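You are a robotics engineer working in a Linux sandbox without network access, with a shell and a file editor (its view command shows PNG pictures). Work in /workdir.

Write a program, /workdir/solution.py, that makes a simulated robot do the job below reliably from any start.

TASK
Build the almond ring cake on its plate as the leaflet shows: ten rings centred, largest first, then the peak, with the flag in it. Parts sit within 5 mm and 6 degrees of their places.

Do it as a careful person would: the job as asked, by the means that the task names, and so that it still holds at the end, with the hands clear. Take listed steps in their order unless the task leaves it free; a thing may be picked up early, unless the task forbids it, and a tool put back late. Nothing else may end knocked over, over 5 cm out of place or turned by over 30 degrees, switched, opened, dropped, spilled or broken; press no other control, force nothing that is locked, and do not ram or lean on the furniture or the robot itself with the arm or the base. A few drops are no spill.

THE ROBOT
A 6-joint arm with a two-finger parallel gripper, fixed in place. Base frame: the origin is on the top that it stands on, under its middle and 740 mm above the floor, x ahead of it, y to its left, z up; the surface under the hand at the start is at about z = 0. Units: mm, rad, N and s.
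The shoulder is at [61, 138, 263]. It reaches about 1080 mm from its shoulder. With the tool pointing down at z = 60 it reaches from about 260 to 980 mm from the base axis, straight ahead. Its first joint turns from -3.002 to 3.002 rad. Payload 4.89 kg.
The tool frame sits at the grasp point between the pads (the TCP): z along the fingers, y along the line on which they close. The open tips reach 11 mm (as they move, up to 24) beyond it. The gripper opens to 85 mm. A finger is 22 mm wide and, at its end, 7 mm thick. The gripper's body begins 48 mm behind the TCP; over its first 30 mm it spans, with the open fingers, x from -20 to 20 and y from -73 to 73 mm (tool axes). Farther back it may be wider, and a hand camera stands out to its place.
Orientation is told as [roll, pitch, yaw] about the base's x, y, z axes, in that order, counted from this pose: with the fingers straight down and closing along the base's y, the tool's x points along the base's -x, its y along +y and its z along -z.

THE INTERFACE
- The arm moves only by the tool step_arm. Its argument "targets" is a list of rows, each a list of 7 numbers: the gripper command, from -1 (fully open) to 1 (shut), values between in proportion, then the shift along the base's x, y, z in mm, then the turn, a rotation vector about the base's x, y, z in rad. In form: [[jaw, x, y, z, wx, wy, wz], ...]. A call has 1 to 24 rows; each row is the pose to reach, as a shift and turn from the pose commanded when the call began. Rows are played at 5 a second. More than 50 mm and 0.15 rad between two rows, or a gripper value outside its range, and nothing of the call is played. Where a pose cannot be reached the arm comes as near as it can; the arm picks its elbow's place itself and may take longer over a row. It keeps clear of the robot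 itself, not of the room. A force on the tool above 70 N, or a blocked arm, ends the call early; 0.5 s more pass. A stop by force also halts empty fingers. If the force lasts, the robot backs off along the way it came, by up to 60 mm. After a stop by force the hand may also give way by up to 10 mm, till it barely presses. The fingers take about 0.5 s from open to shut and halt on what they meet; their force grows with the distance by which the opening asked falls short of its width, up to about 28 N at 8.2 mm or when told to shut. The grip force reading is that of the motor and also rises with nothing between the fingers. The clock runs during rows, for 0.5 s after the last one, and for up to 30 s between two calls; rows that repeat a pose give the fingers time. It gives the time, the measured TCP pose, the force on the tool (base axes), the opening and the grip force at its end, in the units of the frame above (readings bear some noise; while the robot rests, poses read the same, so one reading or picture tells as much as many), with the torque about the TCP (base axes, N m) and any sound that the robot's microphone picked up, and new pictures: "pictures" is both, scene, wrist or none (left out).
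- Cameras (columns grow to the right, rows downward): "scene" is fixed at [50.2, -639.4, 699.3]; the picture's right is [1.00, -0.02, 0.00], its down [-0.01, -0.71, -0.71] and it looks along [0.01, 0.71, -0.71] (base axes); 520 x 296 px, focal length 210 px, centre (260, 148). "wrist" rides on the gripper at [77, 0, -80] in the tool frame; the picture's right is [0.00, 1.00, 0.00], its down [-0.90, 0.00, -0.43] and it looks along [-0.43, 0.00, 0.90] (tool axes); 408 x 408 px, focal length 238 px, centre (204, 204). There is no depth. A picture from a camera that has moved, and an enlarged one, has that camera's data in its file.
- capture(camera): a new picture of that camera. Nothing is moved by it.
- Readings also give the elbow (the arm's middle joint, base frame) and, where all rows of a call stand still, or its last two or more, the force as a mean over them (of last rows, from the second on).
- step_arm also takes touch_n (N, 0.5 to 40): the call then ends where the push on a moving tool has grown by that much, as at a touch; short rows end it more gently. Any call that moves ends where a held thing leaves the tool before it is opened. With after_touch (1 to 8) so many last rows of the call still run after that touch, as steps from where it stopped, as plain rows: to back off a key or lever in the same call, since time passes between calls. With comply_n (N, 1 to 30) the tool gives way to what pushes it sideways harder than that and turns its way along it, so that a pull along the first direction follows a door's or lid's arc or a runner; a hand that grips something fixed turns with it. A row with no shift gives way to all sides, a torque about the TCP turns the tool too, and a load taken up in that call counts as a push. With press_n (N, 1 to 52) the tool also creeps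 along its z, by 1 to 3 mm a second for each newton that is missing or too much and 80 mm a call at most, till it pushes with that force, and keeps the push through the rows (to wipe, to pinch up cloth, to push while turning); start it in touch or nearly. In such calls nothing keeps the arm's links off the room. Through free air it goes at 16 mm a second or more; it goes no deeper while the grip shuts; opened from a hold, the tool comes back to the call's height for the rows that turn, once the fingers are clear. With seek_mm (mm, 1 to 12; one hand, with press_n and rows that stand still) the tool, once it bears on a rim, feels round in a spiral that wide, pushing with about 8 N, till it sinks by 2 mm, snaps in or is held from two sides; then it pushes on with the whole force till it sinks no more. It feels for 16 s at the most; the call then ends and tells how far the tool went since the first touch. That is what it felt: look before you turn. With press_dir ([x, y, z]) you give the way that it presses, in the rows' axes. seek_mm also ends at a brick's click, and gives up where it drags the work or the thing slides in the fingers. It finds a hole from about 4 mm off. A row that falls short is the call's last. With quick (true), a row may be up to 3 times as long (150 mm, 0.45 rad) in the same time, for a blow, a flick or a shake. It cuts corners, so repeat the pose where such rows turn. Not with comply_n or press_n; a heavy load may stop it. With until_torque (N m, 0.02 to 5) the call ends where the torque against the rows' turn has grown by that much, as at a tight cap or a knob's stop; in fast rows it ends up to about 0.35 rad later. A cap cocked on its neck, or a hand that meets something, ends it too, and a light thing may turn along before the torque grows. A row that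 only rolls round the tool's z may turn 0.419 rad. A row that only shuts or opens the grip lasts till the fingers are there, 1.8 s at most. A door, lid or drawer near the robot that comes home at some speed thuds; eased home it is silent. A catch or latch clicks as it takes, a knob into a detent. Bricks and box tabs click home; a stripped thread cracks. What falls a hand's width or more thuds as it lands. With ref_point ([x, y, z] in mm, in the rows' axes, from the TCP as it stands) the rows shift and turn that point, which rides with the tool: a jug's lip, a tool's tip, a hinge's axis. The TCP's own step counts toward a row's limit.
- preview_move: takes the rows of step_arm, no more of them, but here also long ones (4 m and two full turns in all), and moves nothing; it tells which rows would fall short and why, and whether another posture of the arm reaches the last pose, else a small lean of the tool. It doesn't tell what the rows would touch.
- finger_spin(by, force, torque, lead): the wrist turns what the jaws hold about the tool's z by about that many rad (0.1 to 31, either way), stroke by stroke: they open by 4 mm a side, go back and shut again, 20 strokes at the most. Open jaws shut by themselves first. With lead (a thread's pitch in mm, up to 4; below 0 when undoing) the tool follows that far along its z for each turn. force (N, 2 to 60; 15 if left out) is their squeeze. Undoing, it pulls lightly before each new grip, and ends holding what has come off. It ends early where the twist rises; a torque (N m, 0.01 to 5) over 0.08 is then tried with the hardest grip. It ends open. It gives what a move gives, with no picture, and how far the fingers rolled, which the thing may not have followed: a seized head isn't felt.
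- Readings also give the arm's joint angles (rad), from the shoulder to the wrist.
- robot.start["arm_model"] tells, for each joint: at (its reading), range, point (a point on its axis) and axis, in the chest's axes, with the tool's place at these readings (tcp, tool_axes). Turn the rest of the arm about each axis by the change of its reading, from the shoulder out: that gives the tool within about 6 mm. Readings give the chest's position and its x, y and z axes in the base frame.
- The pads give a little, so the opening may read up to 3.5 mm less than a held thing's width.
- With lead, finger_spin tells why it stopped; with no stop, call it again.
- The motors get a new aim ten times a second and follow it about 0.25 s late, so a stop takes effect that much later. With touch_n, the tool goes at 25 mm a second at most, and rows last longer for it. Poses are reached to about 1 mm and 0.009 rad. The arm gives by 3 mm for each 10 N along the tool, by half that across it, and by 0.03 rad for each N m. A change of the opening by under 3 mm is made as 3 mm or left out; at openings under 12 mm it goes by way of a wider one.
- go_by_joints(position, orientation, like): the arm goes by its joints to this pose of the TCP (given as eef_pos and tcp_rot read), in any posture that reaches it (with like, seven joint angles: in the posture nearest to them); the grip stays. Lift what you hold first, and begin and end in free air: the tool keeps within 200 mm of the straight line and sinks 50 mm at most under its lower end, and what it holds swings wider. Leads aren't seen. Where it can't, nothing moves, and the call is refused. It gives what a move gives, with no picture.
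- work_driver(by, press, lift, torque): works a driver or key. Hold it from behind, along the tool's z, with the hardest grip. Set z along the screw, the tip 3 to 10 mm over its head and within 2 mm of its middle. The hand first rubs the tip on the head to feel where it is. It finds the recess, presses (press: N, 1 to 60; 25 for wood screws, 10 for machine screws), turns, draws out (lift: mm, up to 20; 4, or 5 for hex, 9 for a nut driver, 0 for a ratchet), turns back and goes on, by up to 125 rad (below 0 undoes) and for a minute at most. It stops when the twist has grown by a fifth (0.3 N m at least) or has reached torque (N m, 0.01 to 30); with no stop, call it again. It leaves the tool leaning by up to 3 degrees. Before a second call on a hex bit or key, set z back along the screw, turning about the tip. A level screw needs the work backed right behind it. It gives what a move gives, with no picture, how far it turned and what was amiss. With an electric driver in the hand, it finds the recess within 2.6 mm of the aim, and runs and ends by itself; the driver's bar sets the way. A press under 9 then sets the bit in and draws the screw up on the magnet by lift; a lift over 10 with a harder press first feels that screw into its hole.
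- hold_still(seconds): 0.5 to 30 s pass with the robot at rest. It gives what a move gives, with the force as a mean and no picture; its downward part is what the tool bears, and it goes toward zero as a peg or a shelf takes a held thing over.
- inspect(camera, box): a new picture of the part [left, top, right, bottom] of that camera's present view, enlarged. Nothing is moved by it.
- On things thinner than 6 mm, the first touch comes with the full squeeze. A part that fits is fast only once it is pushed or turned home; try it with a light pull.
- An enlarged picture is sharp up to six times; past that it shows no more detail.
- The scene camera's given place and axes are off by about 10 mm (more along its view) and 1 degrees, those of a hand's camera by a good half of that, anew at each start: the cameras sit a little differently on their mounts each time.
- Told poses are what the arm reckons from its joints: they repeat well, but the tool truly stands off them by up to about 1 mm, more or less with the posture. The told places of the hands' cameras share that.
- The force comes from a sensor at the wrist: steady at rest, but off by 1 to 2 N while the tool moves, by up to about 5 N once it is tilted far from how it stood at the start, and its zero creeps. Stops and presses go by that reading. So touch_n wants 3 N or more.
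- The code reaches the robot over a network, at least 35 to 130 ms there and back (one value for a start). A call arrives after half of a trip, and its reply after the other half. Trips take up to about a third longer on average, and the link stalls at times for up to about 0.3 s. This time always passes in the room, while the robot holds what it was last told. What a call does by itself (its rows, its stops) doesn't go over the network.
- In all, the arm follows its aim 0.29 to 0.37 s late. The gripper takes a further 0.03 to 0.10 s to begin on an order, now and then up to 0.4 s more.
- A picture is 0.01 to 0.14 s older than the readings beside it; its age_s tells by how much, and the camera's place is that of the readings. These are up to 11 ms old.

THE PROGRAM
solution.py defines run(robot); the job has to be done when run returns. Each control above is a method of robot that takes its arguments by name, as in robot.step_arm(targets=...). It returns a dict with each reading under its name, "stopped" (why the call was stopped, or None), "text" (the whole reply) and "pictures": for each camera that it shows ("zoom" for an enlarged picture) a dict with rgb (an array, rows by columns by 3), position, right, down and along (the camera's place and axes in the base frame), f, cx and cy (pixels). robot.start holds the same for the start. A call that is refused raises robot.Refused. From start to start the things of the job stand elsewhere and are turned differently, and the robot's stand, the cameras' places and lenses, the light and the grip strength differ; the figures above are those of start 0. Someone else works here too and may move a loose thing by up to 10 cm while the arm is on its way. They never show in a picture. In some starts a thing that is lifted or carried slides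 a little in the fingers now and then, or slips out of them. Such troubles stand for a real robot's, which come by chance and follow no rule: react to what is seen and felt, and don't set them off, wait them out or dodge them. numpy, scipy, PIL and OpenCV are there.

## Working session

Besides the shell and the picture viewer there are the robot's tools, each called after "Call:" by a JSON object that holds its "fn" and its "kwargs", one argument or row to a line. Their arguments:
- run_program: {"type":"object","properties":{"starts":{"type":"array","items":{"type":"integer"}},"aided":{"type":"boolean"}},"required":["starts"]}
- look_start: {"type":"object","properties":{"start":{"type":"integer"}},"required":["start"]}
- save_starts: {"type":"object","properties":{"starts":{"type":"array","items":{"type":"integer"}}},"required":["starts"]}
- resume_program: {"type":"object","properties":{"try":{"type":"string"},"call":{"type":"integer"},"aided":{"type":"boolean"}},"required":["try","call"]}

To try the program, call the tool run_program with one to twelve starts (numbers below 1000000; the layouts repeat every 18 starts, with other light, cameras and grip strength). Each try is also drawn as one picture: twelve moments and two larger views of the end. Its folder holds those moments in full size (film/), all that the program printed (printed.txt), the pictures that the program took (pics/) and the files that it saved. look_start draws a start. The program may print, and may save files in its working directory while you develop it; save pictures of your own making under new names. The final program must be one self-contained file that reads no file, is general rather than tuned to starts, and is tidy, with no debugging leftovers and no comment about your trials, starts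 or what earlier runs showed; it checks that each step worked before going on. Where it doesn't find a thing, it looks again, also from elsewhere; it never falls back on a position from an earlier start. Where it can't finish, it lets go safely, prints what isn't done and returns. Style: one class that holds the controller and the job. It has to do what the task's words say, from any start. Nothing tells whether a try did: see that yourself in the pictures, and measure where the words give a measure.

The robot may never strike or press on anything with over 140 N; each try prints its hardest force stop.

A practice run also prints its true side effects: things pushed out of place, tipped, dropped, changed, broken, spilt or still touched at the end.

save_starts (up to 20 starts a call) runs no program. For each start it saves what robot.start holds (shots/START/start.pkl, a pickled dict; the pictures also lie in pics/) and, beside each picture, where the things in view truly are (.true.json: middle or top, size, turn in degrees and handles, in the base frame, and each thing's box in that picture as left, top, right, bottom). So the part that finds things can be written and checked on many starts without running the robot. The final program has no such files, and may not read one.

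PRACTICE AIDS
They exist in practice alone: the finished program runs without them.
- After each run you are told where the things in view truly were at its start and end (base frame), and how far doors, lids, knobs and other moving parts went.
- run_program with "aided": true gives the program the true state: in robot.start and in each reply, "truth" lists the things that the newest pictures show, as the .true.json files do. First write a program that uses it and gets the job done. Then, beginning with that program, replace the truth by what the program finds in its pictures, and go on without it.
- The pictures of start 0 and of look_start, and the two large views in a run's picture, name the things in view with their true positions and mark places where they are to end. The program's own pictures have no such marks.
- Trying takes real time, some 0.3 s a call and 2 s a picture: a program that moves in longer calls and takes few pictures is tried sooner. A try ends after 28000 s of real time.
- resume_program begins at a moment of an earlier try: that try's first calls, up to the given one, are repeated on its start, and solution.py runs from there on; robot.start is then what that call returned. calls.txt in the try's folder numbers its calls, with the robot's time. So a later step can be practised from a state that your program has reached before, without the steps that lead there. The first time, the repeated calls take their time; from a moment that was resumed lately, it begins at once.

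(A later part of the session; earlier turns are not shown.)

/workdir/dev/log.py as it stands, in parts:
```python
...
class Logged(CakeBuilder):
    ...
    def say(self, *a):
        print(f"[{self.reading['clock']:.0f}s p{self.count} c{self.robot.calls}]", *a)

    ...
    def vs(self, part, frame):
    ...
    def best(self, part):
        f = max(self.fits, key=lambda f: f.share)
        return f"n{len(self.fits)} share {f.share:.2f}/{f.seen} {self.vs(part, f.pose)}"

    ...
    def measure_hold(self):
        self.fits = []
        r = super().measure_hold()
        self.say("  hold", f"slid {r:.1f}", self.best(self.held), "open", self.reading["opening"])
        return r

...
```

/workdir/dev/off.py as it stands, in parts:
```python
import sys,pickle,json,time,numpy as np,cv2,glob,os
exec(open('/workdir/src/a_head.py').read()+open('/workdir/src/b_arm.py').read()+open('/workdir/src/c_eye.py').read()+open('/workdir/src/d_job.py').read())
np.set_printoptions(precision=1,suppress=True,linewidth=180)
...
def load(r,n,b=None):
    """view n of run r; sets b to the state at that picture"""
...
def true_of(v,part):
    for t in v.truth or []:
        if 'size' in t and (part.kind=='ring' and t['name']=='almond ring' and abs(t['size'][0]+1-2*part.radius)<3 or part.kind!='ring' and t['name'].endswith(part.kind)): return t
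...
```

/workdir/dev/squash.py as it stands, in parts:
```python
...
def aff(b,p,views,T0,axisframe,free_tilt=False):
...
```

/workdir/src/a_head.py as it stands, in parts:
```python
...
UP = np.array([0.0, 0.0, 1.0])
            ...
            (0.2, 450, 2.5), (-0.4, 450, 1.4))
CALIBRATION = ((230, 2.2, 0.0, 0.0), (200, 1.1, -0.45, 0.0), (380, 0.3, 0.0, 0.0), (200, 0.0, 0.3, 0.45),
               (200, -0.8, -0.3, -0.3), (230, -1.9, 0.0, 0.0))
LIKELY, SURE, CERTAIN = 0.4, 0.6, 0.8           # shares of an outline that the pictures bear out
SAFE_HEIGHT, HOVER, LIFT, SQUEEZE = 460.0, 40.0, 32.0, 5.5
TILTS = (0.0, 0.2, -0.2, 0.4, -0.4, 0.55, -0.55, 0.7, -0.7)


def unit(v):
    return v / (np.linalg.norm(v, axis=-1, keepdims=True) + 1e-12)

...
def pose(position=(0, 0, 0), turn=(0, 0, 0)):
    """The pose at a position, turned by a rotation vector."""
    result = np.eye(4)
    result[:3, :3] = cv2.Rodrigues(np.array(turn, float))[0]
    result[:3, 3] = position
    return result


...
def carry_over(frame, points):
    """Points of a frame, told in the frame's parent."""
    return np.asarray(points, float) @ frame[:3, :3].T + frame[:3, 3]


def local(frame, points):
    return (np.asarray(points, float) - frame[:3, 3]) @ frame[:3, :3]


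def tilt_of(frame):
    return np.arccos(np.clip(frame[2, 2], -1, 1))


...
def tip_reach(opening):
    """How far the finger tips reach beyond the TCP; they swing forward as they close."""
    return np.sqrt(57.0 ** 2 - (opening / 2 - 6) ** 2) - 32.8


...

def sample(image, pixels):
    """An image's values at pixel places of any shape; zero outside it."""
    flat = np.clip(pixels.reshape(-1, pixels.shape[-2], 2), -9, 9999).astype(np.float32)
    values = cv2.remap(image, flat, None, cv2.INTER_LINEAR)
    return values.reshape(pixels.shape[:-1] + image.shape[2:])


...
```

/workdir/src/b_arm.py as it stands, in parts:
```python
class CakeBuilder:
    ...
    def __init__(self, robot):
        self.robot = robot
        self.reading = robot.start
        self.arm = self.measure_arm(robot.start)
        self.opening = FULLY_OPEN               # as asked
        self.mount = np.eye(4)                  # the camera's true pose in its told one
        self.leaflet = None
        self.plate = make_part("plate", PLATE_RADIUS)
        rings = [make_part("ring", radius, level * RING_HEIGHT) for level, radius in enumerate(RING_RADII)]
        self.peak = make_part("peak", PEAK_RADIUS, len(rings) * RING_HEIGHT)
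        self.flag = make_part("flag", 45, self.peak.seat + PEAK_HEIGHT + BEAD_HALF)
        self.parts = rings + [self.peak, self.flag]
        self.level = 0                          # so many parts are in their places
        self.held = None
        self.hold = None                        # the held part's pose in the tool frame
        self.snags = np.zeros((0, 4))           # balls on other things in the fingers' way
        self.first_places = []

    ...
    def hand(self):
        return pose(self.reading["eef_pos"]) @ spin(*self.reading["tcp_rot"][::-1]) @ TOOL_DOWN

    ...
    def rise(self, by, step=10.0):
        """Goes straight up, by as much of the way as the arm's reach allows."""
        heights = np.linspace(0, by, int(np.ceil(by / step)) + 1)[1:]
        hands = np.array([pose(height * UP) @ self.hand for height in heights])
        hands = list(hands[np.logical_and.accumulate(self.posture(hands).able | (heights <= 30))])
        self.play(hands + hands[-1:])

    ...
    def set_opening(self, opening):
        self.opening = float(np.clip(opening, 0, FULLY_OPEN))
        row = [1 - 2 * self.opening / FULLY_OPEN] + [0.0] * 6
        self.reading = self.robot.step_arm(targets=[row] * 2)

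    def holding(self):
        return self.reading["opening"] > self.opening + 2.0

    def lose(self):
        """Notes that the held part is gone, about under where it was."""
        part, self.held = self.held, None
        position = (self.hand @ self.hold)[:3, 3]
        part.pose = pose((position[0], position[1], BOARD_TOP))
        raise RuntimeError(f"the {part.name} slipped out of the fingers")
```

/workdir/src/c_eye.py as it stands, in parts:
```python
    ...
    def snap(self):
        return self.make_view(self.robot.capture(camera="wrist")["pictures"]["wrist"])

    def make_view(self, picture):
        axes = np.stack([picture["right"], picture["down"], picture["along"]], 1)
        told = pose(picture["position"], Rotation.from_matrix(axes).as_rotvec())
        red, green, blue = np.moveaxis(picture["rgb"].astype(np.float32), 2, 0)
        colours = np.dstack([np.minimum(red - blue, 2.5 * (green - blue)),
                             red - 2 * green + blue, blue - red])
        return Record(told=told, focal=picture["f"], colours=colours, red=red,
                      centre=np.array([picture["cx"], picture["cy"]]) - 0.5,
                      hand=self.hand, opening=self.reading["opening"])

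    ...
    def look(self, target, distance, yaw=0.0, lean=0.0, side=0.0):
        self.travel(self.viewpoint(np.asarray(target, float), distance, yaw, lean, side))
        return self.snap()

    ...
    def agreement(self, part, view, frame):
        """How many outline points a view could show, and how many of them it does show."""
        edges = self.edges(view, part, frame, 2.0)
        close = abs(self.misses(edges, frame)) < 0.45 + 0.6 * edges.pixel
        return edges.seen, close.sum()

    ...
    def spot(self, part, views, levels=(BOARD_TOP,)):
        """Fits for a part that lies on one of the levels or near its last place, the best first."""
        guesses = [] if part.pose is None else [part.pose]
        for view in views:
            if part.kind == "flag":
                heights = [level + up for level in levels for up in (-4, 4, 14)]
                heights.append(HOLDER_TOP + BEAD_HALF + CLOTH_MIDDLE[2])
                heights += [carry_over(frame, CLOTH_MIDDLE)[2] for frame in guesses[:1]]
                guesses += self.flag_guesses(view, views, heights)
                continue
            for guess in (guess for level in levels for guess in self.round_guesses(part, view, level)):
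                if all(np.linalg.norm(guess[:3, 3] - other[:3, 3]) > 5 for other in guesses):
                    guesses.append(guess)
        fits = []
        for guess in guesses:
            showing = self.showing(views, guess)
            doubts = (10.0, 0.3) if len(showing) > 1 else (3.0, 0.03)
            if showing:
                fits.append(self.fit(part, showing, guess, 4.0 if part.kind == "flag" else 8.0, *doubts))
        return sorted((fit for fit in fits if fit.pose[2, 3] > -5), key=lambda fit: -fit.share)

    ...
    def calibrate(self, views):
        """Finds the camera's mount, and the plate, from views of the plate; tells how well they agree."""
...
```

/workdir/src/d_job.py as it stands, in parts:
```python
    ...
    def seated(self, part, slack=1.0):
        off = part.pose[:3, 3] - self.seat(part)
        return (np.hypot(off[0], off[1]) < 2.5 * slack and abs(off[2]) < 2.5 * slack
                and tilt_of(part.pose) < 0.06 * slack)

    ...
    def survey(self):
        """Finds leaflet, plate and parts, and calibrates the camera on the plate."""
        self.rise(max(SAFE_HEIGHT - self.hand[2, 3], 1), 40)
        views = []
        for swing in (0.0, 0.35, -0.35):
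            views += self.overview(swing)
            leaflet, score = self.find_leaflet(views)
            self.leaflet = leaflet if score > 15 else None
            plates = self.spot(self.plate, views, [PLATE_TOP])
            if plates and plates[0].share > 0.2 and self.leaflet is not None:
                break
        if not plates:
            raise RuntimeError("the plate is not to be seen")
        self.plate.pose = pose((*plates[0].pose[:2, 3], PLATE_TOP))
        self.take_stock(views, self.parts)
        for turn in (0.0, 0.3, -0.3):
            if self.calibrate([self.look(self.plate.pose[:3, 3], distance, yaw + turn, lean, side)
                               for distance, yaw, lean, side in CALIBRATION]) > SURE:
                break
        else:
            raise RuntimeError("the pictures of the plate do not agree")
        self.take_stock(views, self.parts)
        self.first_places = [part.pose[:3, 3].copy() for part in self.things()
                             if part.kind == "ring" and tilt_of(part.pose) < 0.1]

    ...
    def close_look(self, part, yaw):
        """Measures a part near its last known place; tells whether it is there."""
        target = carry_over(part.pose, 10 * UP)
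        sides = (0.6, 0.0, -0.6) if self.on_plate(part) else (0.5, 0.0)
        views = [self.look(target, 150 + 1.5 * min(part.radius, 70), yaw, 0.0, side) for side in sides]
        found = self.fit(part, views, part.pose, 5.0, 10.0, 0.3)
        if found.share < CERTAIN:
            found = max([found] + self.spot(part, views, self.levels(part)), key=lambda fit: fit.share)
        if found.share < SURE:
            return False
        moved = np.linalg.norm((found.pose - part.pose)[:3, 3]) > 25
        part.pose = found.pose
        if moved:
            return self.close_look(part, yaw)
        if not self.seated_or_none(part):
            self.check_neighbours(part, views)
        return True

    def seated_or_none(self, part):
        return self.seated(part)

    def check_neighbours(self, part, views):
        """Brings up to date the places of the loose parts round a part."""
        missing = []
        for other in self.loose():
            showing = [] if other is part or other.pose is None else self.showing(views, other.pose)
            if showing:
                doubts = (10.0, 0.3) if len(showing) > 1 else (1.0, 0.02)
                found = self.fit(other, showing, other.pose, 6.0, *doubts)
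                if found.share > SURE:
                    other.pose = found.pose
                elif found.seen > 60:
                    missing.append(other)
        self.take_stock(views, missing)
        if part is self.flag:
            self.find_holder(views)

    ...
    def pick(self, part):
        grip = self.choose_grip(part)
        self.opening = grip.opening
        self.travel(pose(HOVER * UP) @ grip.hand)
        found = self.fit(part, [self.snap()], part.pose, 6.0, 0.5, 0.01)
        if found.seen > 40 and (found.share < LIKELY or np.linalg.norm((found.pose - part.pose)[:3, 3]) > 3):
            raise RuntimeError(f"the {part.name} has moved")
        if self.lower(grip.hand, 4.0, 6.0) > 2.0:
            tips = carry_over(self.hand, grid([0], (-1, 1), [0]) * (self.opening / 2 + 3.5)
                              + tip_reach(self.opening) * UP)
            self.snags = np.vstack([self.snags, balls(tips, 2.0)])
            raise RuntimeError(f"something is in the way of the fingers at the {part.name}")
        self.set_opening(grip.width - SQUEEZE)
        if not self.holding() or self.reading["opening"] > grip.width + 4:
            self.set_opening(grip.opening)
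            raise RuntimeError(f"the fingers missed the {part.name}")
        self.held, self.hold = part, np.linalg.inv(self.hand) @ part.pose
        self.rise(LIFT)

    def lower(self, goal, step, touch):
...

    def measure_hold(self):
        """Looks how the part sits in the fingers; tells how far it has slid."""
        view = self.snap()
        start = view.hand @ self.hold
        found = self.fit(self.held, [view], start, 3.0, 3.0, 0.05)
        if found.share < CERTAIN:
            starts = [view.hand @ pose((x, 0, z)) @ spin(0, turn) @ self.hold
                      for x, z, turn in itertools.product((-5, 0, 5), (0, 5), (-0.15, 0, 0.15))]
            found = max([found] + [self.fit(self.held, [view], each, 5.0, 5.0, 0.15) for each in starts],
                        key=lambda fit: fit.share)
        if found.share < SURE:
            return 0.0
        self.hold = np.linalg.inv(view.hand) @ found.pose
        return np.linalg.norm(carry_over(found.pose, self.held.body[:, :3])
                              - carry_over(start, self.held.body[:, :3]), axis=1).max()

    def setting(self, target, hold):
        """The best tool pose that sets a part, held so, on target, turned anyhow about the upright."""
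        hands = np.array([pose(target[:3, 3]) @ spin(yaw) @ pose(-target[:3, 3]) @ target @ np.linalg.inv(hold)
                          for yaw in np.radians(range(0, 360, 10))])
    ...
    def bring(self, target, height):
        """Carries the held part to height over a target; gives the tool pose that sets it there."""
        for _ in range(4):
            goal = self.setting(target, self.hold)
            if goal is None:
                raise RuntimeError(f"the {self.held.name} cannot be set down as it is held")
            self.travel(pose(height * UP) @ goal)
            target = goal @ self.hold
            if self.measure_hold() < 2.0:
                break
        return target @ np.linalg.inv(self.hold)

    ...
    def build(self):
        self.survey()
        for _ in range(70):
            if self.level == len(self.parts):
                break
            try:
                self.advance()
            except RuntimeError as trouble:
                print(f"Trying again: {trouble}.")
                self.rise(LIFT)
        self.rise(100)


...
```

View /workdir/dev/m.png

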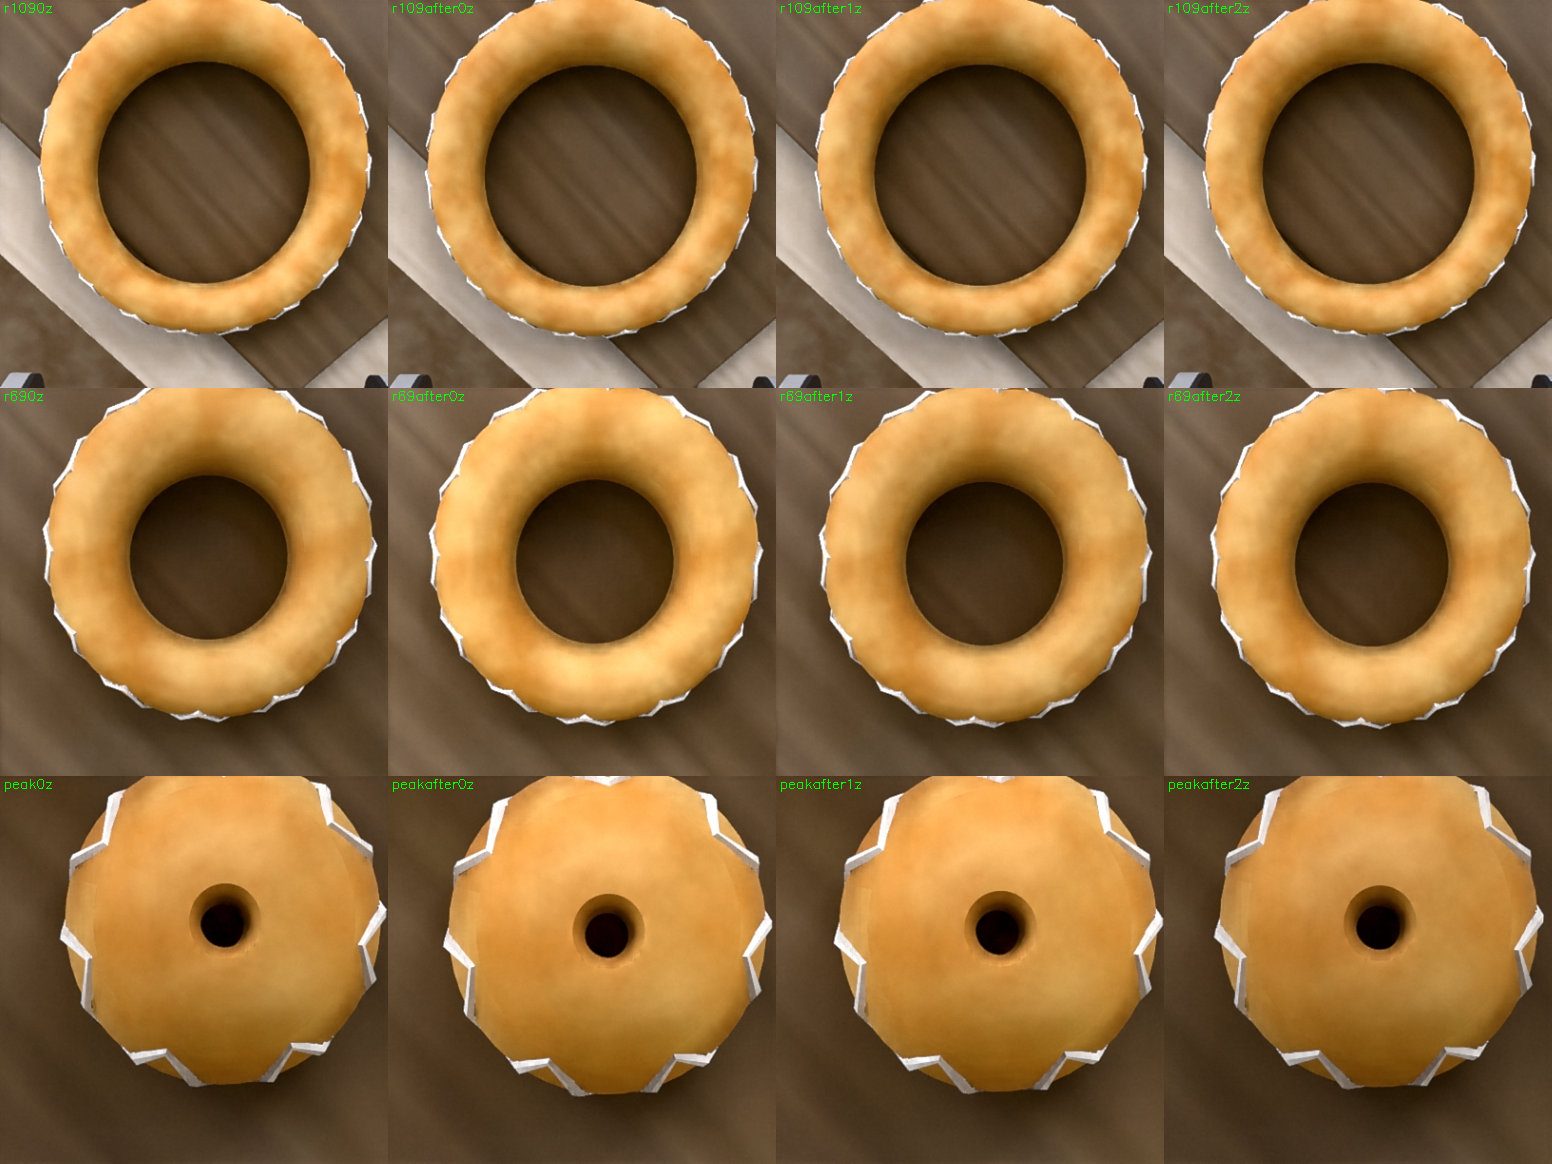

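View /workdir/dev/m2.png

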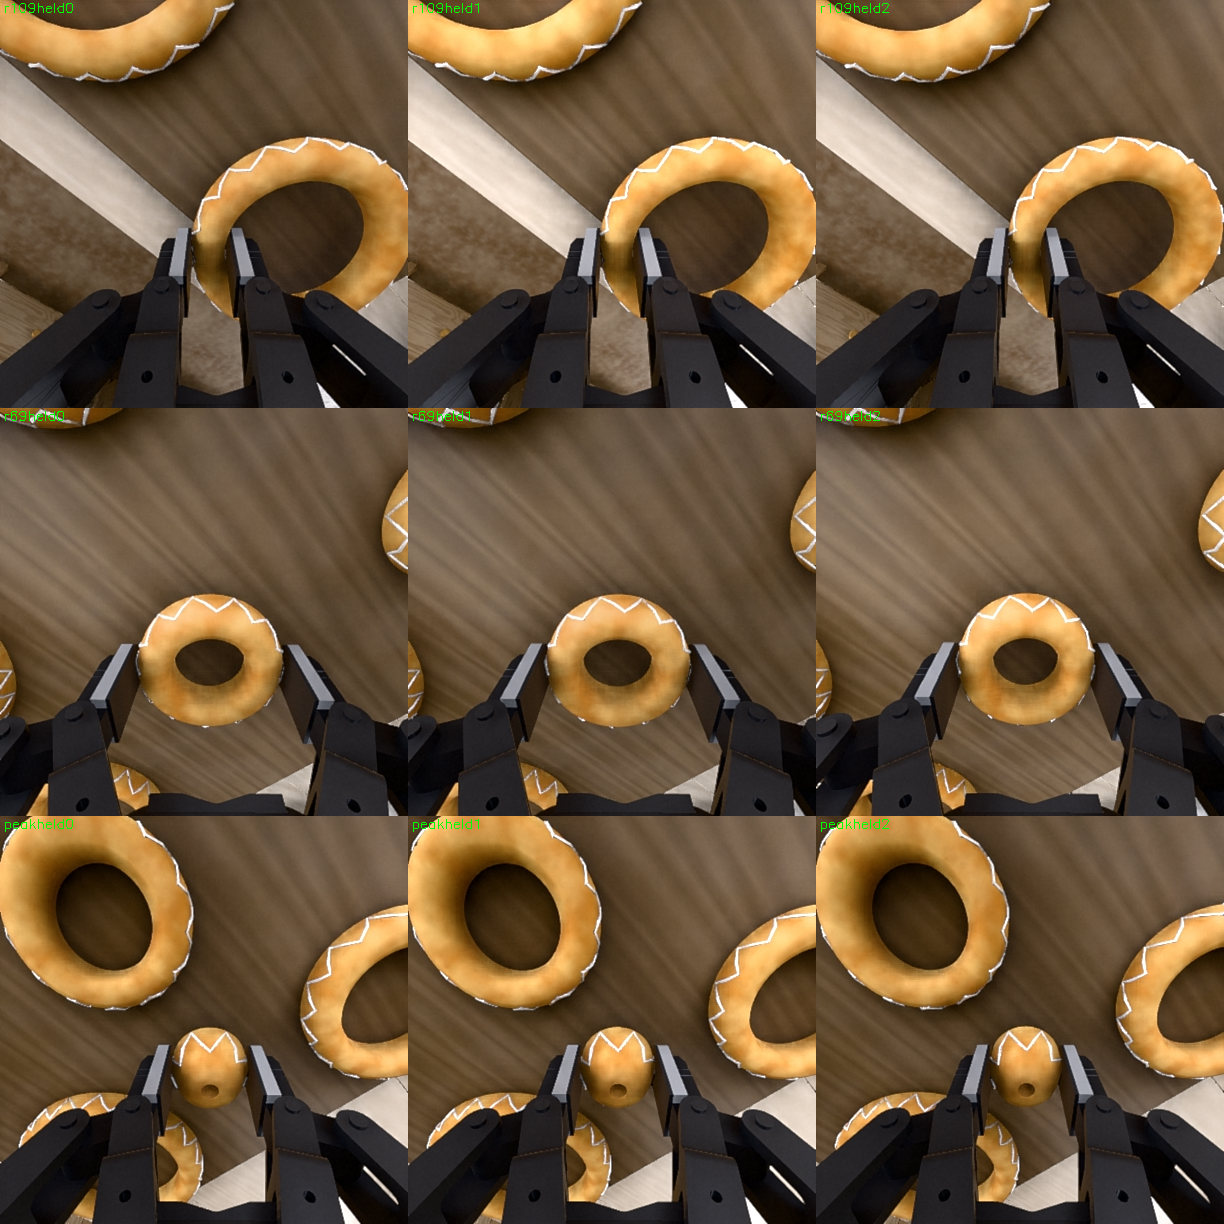

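```bash
cd /workdir && cat > dev/t2.py <<'E'
__name__='x'
exec(open('/workdir/dev/squash.py').read())
b,v=load(7,14)
CT=np.eye(4);CT[:3,:3]=np.stack([[0,1,0],[-0.9032,0,-0.4292],[-0.4292,0,0.9032]],1);CT[:3,3]=CAMERA_AT
def lv(n,opening=85):
    d=pickle.load(open(f'/workdir/runs/008_start0/{n}.pkl','rb')); v=b.make_view(d['pic']); v.hand=v.told@np.linalg.inv(CT); v.opening=opening; v.truth=d['o'].get('truth'); return v
for name,i,w in (('r109',3,18),('r69',7,68),('peak',10,36)):
    p=b.parts[i]
    for q in b.parts: q.pose=None
    for tag in ('0z','after0z','after1z','after2z','held0','held1','held2'):
        v=lv(name+tag,w if 'held' in tag else 85); t=true_of(v,p) or true_of(lv(name+tag[:-1]),p)
        T=pose(np.array(t['centre'])+(-1,0,0.3-t['size'][2]/2))
        x,m,n=aff(b,p,[v],T,np.eye(4)); print(name,tag,x,f'y-x {100*(x[3]-x[2]):.2f}% = {2*p.radius*(x[3]-x[2]):.2f} mm',round(m,2),n)
E
python dev/t2.py; grep -n -i "grip\|squee\|dent\|soft" runs/008_start0/calls.txt | head -5; python - <<'E'
import pickle
s=pickle.load(open('/workdir/runs/007_start0/v017.pkl','rb')); print(s['reading'])
E
```

```text
r109 0z [ 0.213  0.348 -0.004 -0.004  0.   ] y-x 0.01% = 0.01 mm 0.08 181
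r109 after0z [-0.029  0.041 -0.003 -0.004  0.   ] y-x -0.04% = -0.04 mm 0.08 183
r109 after1z [ 0.125  0.142 -0.001 -0.001  0.   ] y-x -0.01% = -0.01 mm 0.07 183
r109 after2z [-0.259  0.239 -0.003 -0.003  0.   ] y-x 0.01% = 0.01 mm 0.08 182
r109 held0 [ 0.14  -1.538 -0.003 -0.032  0.006] y-x -2.89% = -3.18 mm 0.1 98
r109 held1 [-0.102 -2.491 -0.006 -0.056  0.008] y-x -4.99% = -5.49 mm 0.1 101
r109 held2 [ 1.112 -3.296 -0.001 -0.074  0.011] y-x -7.32% = -8.06 mm 0.11 103
r69 0z [ 0.354  0.247 -0.006 -0.007  0.   ] y-x -0.13% = -0.09 mm 0.1 135
r69 after0z [ 0.399 -0.24  -0.007 -0.008  0.   ] y-x -0.08% = -0.05 mm 0.09 137
r69 after1z [ 0.284  0.082 -0.005 -0.006  0.   ] y-x -0.16% = -0.11 mm 0.1 139
r69 after2z [ 0.656 -0.27  -0.005 -0.031 -0.   ] y-x -2.58% = -1.81 mm 0.09 139
r69 held0 [-0.043 -0.311  0.002 -0.035  0.001] y-x -3.66% = -2.56 mm 0.08 124
r69 held1 [ 0.443 -0.195  0.007 -0.043  0.001] y-x -5.01% = -3.51 mm 0.08 125
r69 held2 [-0.076 -0.376 -0.005 -0.095  0.   ] y-x -8.93% = -6.25 mm 0.1 127
peak 0z [-0.156  0.217 -0.011  0.001  0.004] y-x 1.17% = 0.44 mm 0.2 92
peak after0z [ 0.843 -0.31  -0.001  0.003  0.   ] y-x 0.33% = 0.13 mm 0.16 95
peak after1z [-0.132  0.044 -0.006  0.     0.001] y-x 0.59% = 0.22 mm 0.19 93
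peak after2z [ 0.237  0.146 -0.006  0.003  0.001] y-x 0.91% = 0.35 mm 0.18 93
peak held0 [ 0.213 -0.704 -0.01  -0.011 -0.002] y-x -0.07% = -0.03 mm 0.05 47
peak held1 [-0.015 -0.779 -0.01  -0.039 -0.   ] y-x -2.87% = -1.09 mm 0.04 48
peak held2 [-0.335  0.149 -0.01  -0.068 -0.002] y-x -5.79% = -2.20 mm 0.05 50
{'stopped': None, 'text': "clock: 93.1\neef_pos: [481.6, -235.1, 66.8]\ntcp_rot: [0.012, 0.005, -1.197]\ncontact_force: [-0.6, -0.5, -0.7]\nmean force: [-0.24, 0.1, -0.79]\nmoment: [0.05, -0.03, 0.0]\nopening: 17.6\ngripper_force: 12.6\njoint angles: [-0.798, 0.417, 0.0, 2.217, 2.635, 1.557, 0.401]\nelbow: [185.8, -118.1, 651.0]\njoints allow a turn about the tool's z of: [2.618, -3.316]\nchest position: [-0.0, 0.0, 263.0]\nchest axes: [[1.0, 0.0, 0.0], [0.0, 1.0, 0.0], [0.0, 0.0, 1.0]]", 'clock': 93.1, 'eef_pos': [481.6, -235.1, 66.8], 'tcp_rot': [0.012, 0.005, -1.197], 'contact_force': [-0.6, -0.5, -0.7], 'mean force': [-0.24, 0.1, -0.79], 'moment': [0.05, -0.03, 0.0], 'opening': 17.6, 'gripper_force': 12.6, 'joint angles': [-0.798, 0.417, 0.0, 2.217, 2.635, 1.557, 0.401], 'elbow': [185.8, -118.1, 651.0], "joints allow a turn about the tool's z of": [2.618, -3.316], 'chest position': [-0.0, 0.0, 263.0], 'chest axes': [[1.0, 0.0, 0.0], [0.0, 1.0, 0.0], [0.0, 0.0, 1.0]], 'truth': [{'name': 'footed cake plate', 'centre': [650.0, -73.0, 15.0], 'size': [190.0, 190.0, 30.0], 'yaw': 145.0, 'tilt': 0, 'foot_top_z': [0.0, 30.0]}, {'name': 'almond ring', 'centre': [538.0, -212.0, 48.0], 'size': [139.0, 139.0, 16.0], 'yaw': -42.0, 'tilt': 0, 'foot_top_z': [39.0, 56.0]}, {'name': 'almond ring', 'centre': [942.0, 152.0, 16.0], 'size': [129.0, 129.0, 16.0], 'yaw': 44.0, 'tilt': 0, 'foot_top_z': [8.0, 24.0]}, {'name': 'almond ring', 'centre': [240.0, -252.0, 16.0], 'size': [119.0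, 119.0, 16.0], 'yaw': 47.0, 'tilt': 0, 'foot_top_z': [8.0, 24.0]}, {'name': 'almond ring', 'centre': [555.0, -284.0, 16.0], 'size': [109.0, 109.0, 16.0], 'yaw': -117.0, 'tilt': 0, 'foot_top_z': [8.0, 24.0]}, {'name': 'almond ring', 'centre': [822.0, 17.0, 16.0], 'size': [99.0, 99.0, 16.0], 'yaw': 44.0, 'tilt': 0, 'foot_top_z': [8.0, 24.0]}, {'name': 'almond ring', 'centre': [811.0, 315.0, 16.0], 'size': [89.0, 89.0, 16.0], 'yaw': 44.0, 'tilt': 0, 'foot_top_z': [8.0, 24.0]}, {'name': 'almond ring', 'centre': [774.0, 172.0, 16.0], 'size': [79.0, 79.0, 16.0], 'yaw': 44.0, 'tilt': 0, 'foot_top_z': [8.0, 24.0]}, {'name': 'almond ring', 'centre': [398.0, -192.0, 16.0], 'size': [69.0, 69.0, 16.0], 'yaw': -77.0, 'tilt': 0, 'foot_top_z': [8.0, 24.0]}, {'name': 'almond ring', 'centre': [329.0, -86.0, 16.0], 'size': [59.0, 59.0, 16.0], 'yaw': -51.0, 'tilt': 0, 'foot_top_z': [8.0, 24.0]}, {'name': 'almond ring', 'centre': [725.0, 81.0, 16.0], 'size': [48.0, 48.0, 16.0], 'yaw': 44.0, 'tilt': 0, 'foot_top_z': [8.0, 24.0]}, {'name': 'almond peak', 'centre': [841.0, 221.0, 21.0], 'size': [38.0, 38.0, 25.0], 'yaw': -151.0, 'tilt': 0, 'foot_top_z': [8.0, 33.0]}, {'name': 'cake flag', 'centre': [677.0, 128.0, 12.0], 'size': [42.0, 13.0, 66.0], 'yaw': -127.0, 'tilt': 90, 'foot_top_z': [2.0, 22.0]}, {'name': 'left cooling board', 'centre': [414.0, -237.0, 4.0], 'size': [310.0, 340.0, 8.0], 'yaw': 45.0, 'tilt': 0, 'foot_top_z': [0.0, 8.0]}]}
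```

```bash
cd /workdir && cat > dev/ed.py <<'E'
A,B,C,D,L='/workdir/src/a_head.py','/workdir/src/b_arm.py','/workdir/src/c_eye.py','/workdir/src/d_job.py','/workdir/dev/log.py'
def sub(path, old, new):
    s=open(path).read()
    assert s.count(old)==1, (path, s.count(old), old)
    open(path,'w').write(s.replace(old,new))
def method(path, name, new):
    """replace a whole method"""
    import re
    s=open(path).read()
    i=s.index(f'    def {name}(')
    m=re.search(r'\n(    def |    @|    # ---|\ndef |\nclass )',s[i+5:])
    j=i+5+m.start()+1 if m else len(s)
    open(path,'w').write(s[:i]+(new.strip('\n')+'\n'+('\n' if m else '') if new else '')+s[j:])
E
python - <<'E'
exec(open('/workdir/dev/ed.py').read())
method(C,'fit','''
    def fit(self, part, views, start, reach, doubt):
        """The pose near start that fits the views best, and how much of its outline they bear out.

        A held part moves about the pinch, in the tool's axes, and looks squashed between the pads.
        """
        pivot, prior = pose(start[:3, 3]), np.zeros(7)
        if part is self.held:
            pivot = views[0].hand @ pose((tip_reach(views[0].opening) - 5) * UP)
            prior[6] = 2 * doubt[6]
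        state, firmness = prior.copy(), np.maximum(doubt, 1e-5) ** -2.0

        def placed(squash):
            return pivot @ np.diag([1, 1 - squash, 1, 1]) @ pose(state[:3], state[3:6]) @ np.linalg.inv(pivot) @ start

        for span in (reach, reach * 0.6, max(reach * 0.3, 2.0), 2.0):
            found = [self.edges(view, part, placed(state[6]), span) for view in views]
            for _ in range(3):
                frame = placed(state[6])
                matrix, vector = np.diag(firmness), (prior - state) * firmness
                for edges in found:
                    misses, normals = self.misses(edges, frame), edges.normals @ pivot[:3, :3]
                    arms = local(pivot, carry_over(frame, edges.model)) - state[:3]
                    slopes = np.column_stack([normals, np.cross(arms, normals), -(arms * normals)[:, 1]])
                    scale = 0.2 * span + 0.3 * edges.pixel
                    weights = 0.1 / scale ** 2 / (1 + (misses / scale) ** 2)
                    matrix += slopes.T @ (slopes * weights[:, None])
                    vector += slopes.T @ (misses * weights)
                state += np.linalg.solve(matrix, vector)
        seen, met = np.sum([self.agreement(part, view, placed(state[6])) for view in views], axis=0)
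        return Record(pose=placed(0.0), seen=seen, share=met / max(seen, 40))
''')
sub(C,'''            doubts = (10.0, 0.3) if len(showing) > 1 else (3.0, 0.03)
            if showing:
                fits.append(self.fit(part, showing, guess, 4.0 if part.kind == "flag" else 8.0, *doubts))''','''            if showing:
                fits.append(self.fit(part, showing, guess, 4.0 if part.kind == "flag" else 8.0,
                                     ANYHOW if len(showing) > 1 else LEVEL))''')
sub(C,'hand=self.hand, opening','hand=told @ self.hand_in_camera, opening')
sub(C,'''        axes = np.stack([picture["right"], picture["down"], picture["along"]], 1)
        told = pose(picture["position"], Rotation.from_matrix(axes).as_rotvec())
''','''        told = camera_pose(picture)
''')
sub(A,'''def sample(image, pixels):''','''def camera_pose(picture):
    axes = np.stack([picture["right"], picture["down"], picture["along"]], 1)
    return pose(picture["position"], Rotation.from_matrix(axes).as_rotvec())


def sample(image, pixels):''')
sub(B,'''        self.leaflet = None
''','''        self.hand_in_camera = np.linalg.inv(camera_pose(robot.start["pictures"]["wrist"])) @ self.hand
        self.leaflet = None
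''')
sub(B,'return self.reading["opening"] > self.opening + 2.0','return self.reading["gripper_force"] > 1.0 and self.reading["opening"] > self.opening + 0.3')
sub(A,'''SAFE_HEIGHT, HOVER, LIFT, SQUEEZE = 460.0, 40.0, 32.0, 5.5
''','''SAFE_HEIGHT, HOVER, LIFT = 460.0, 40.0, 32.0
GENTLE = (4.2, 6.8)                             # a grip that holds a baked part and leaves no dent
''')
sub(A,'''CALIBRATION = ((230, 2.2, 0.0, 0.0), (200, 1.1, -0.45, 0.0), (380, 0.3, 0.0, 0.0), (200, 0.0, 0.3, 0.45),
               (200, -0.8, -0.3, -0.3), (230, -1.9, 0.0, 0.0))
''','''CALIBRATION = ((230, 2.2, 0.0, 0.0), (200, 1.1, -0.45, 0.0), (380, 0.3, 0.0, 0.0), (200, 0.0, 0.3, 0.45),
               (200, -0.8, -0.3, -0.3), (230, -1.9, 0.0, 0.0))

# How far a fit may go from its start: shifts, turns, and the squash between the pads.
ANYHOW = (30, 30, 10, 0.3, 0.3, 0.5, 0)
LEVEL = (30, 30, 2, 0.02, 0.02, 0.5, 0)
PINCHED_CAKE = (4, 0.6, 4, 0.02, 0.2, 0.03, 0.015)
PINCHED_FLAG = (4, 0.6, 4, 0.1, 0.2, 0.1, 0)
''')
sub(D,'''            if self.calibrate([self.look(self.plate.pose[:3, 3], distance, yaw + turn, lean, side)
                               for distance, yaw, lean, side in CALIBRATION]) > SURE:
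                break''','''            middle = self.plate.pose[:3, 3]
            close = [self.look(middle, distance, yaw + turn, lean, side)
                     for distance, yaw, lean, side in CALIBRATION]
            close += [self.look(middle + (0, aside, 0), 280, turn) for aside in (-120, 120)]
            if self.calibrate(close) > SURE:
                break''')
sub(D,'self.fit(part, views, part.pose, 5.0, 10.0, 0.3)','self.fit(part, views, part.pose, 5.0, ANYHOW)')
sub(D,'''                doubts = (10.0, 0.3) if len(showing) > 1 else (1.0, 0.02)
                found = self.fit(other, showing, other.pose, 6.0, *doubts)''','''                found = self.fit(other, showing, other.pose, 6.0, ANYHOW if len(showing) > 1 else LEVEL)''')
sub(D,'''        if not self.seated_or_none(part):''','''        if not self.seated(part):''')
method(D,'seated_or_none','')
sub(D,'[self.snap()], part.pose, 6.0, 0.5, 0.01)','[self.snap()], part.pose, 6.0, LEVEL)')
sub(D,'''        self.set_opening(grip.width - SQUEEZE)
        if not self.holding() or''','''        self.squeeze(part, grip.width)
        if not self.holding() or''')
sub(D,'''        self.held, self.hold = part, np.linalg.inv(self.hand) @ part.pose
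        self.rise(LIFT)
''','''        self.held, self.hold = part, grip.hold
        slip = local(self.hand, grip.hand[:3, 3])
        self.hold[:3, 3] += slip * (1, 0, 1)
        self.rise(LIFT)

    def squeeze(self, part, width):
        """Closes the fingers: firmly on the wooden flag, gently on a baked part."""
        short = 6.0 if part is self.flag else 2.3 if width < 25 else 3.4
        for attempt in range(4):
            self.set_opening(width - short)
            force = self.reading["gripper_force"]
            if part is self.flag or GENTLE[0] <= force <= GENTLE[1] or attempt == 3:
                return
            short += np.clip((np.mean(GENTLE) - force) / 2.6, -2.0, 1.5)
            self.set_opening(self.reading["opening"] + 4)
''')
sub(D,'''        self.opening = grip.opening
''','''        grip.hold = np.linalg.inv(grip.hand) @ part.pose
        self.opening = grip.opening
''')
method(D,'measure_hold','''
    def measure_hold(self):
        """Looks how the part sits in the fingers; tells whether it has slid."""
        part, view = self.held, self.snap()
        start = view.hand @ self.hold
        doubt = PINCHED_FLAG if part is self.flag else PINCHED_CAKE
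        found = self.fit(part, [view], start, 3.0, doubt)
        if found.share < CERTAIN:
            pinch_point = pose((tip_reach(view.opening) - 5) * UP)
            starts = [view.hand @ pinch_point @ pose((x, 0, z), (0, turn, 0)) @ np.linalg.inv(pinch_point) @ self.hold
                      for x, z, turn in itertools.product((-5, 0, 5), (0, 5), (-0.2, 0, 0.2))]
            found = max([found] + [self.fit(part, [view], each, 5.0, doubt) for each in starts],
                        key=lambda fit: fit.share)
        slide = np.linalg.norm(carry_over(found.pose, part.body[:, :3]) - carry_over(start, part.body[:, :3]), axis=1)
        if found.share < SURE or slide.max() < (0.7 if part is self.flag else 2.0):
            return False
        self.hold = np.linalg.inv(view.hand) @ found.pose
        return True
''')
sub(D,'if self.measure_hold() < 2.0:','if not self.measure_hold():')
sub(L,'f"slid {r:.1f}", self.best(self.held), "open", self.reading["opening"]','"SLID" if r else "same", self.best(self.held), "| believed", self.vs(self.held, self.hand @ self.hold).split(" t")[-1], "F", self.reading["gripper_force"]')
sub(L,'''    def lose(self):''','''    def squeeze(self, part, width):
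        c = self.robot.calls
        super().squeeze(part, width)
        self.say("  squeeze", f"w{width:.1f} asked {self.opening:.1f}", self.reading["opening"], self.reading["gripper_force"], "calls", self.robot.calls - c)

    def lose(self):''')
sub(D,'for _ in range(70):','for _ in range(40):')
E
dev/mk.sh; python - <<'E'
exec(open('/workdir/dev/off.py').read())
for n in (17,26,34,42,53):
    b,v=load(7,n); t=true_of(v,b.held); f=b.fit(b.held,[v],v.hand@b.hold,3,PINCHED_CAKE)
    print(n,carry_over(f.pose,[0,0,8])-t['centre'],np.degrees(tilt_of(f.pose)).round(1),round(f.share,2),f.seen)
E
```

```text
17 [ 0.4 -0.6 -2. ] 0.0 0.85 66
26 [-0.9  0.2 -1. ] 0.5 0.85 68
34 [ 0.2 -1.  -0.8] 0.7 0.83 95
42 [-0.2 -0.3 -1.7] 1.0 0.88 110
53 [ 0.  -0.1 -1.1] 1.0 0.85 110
```

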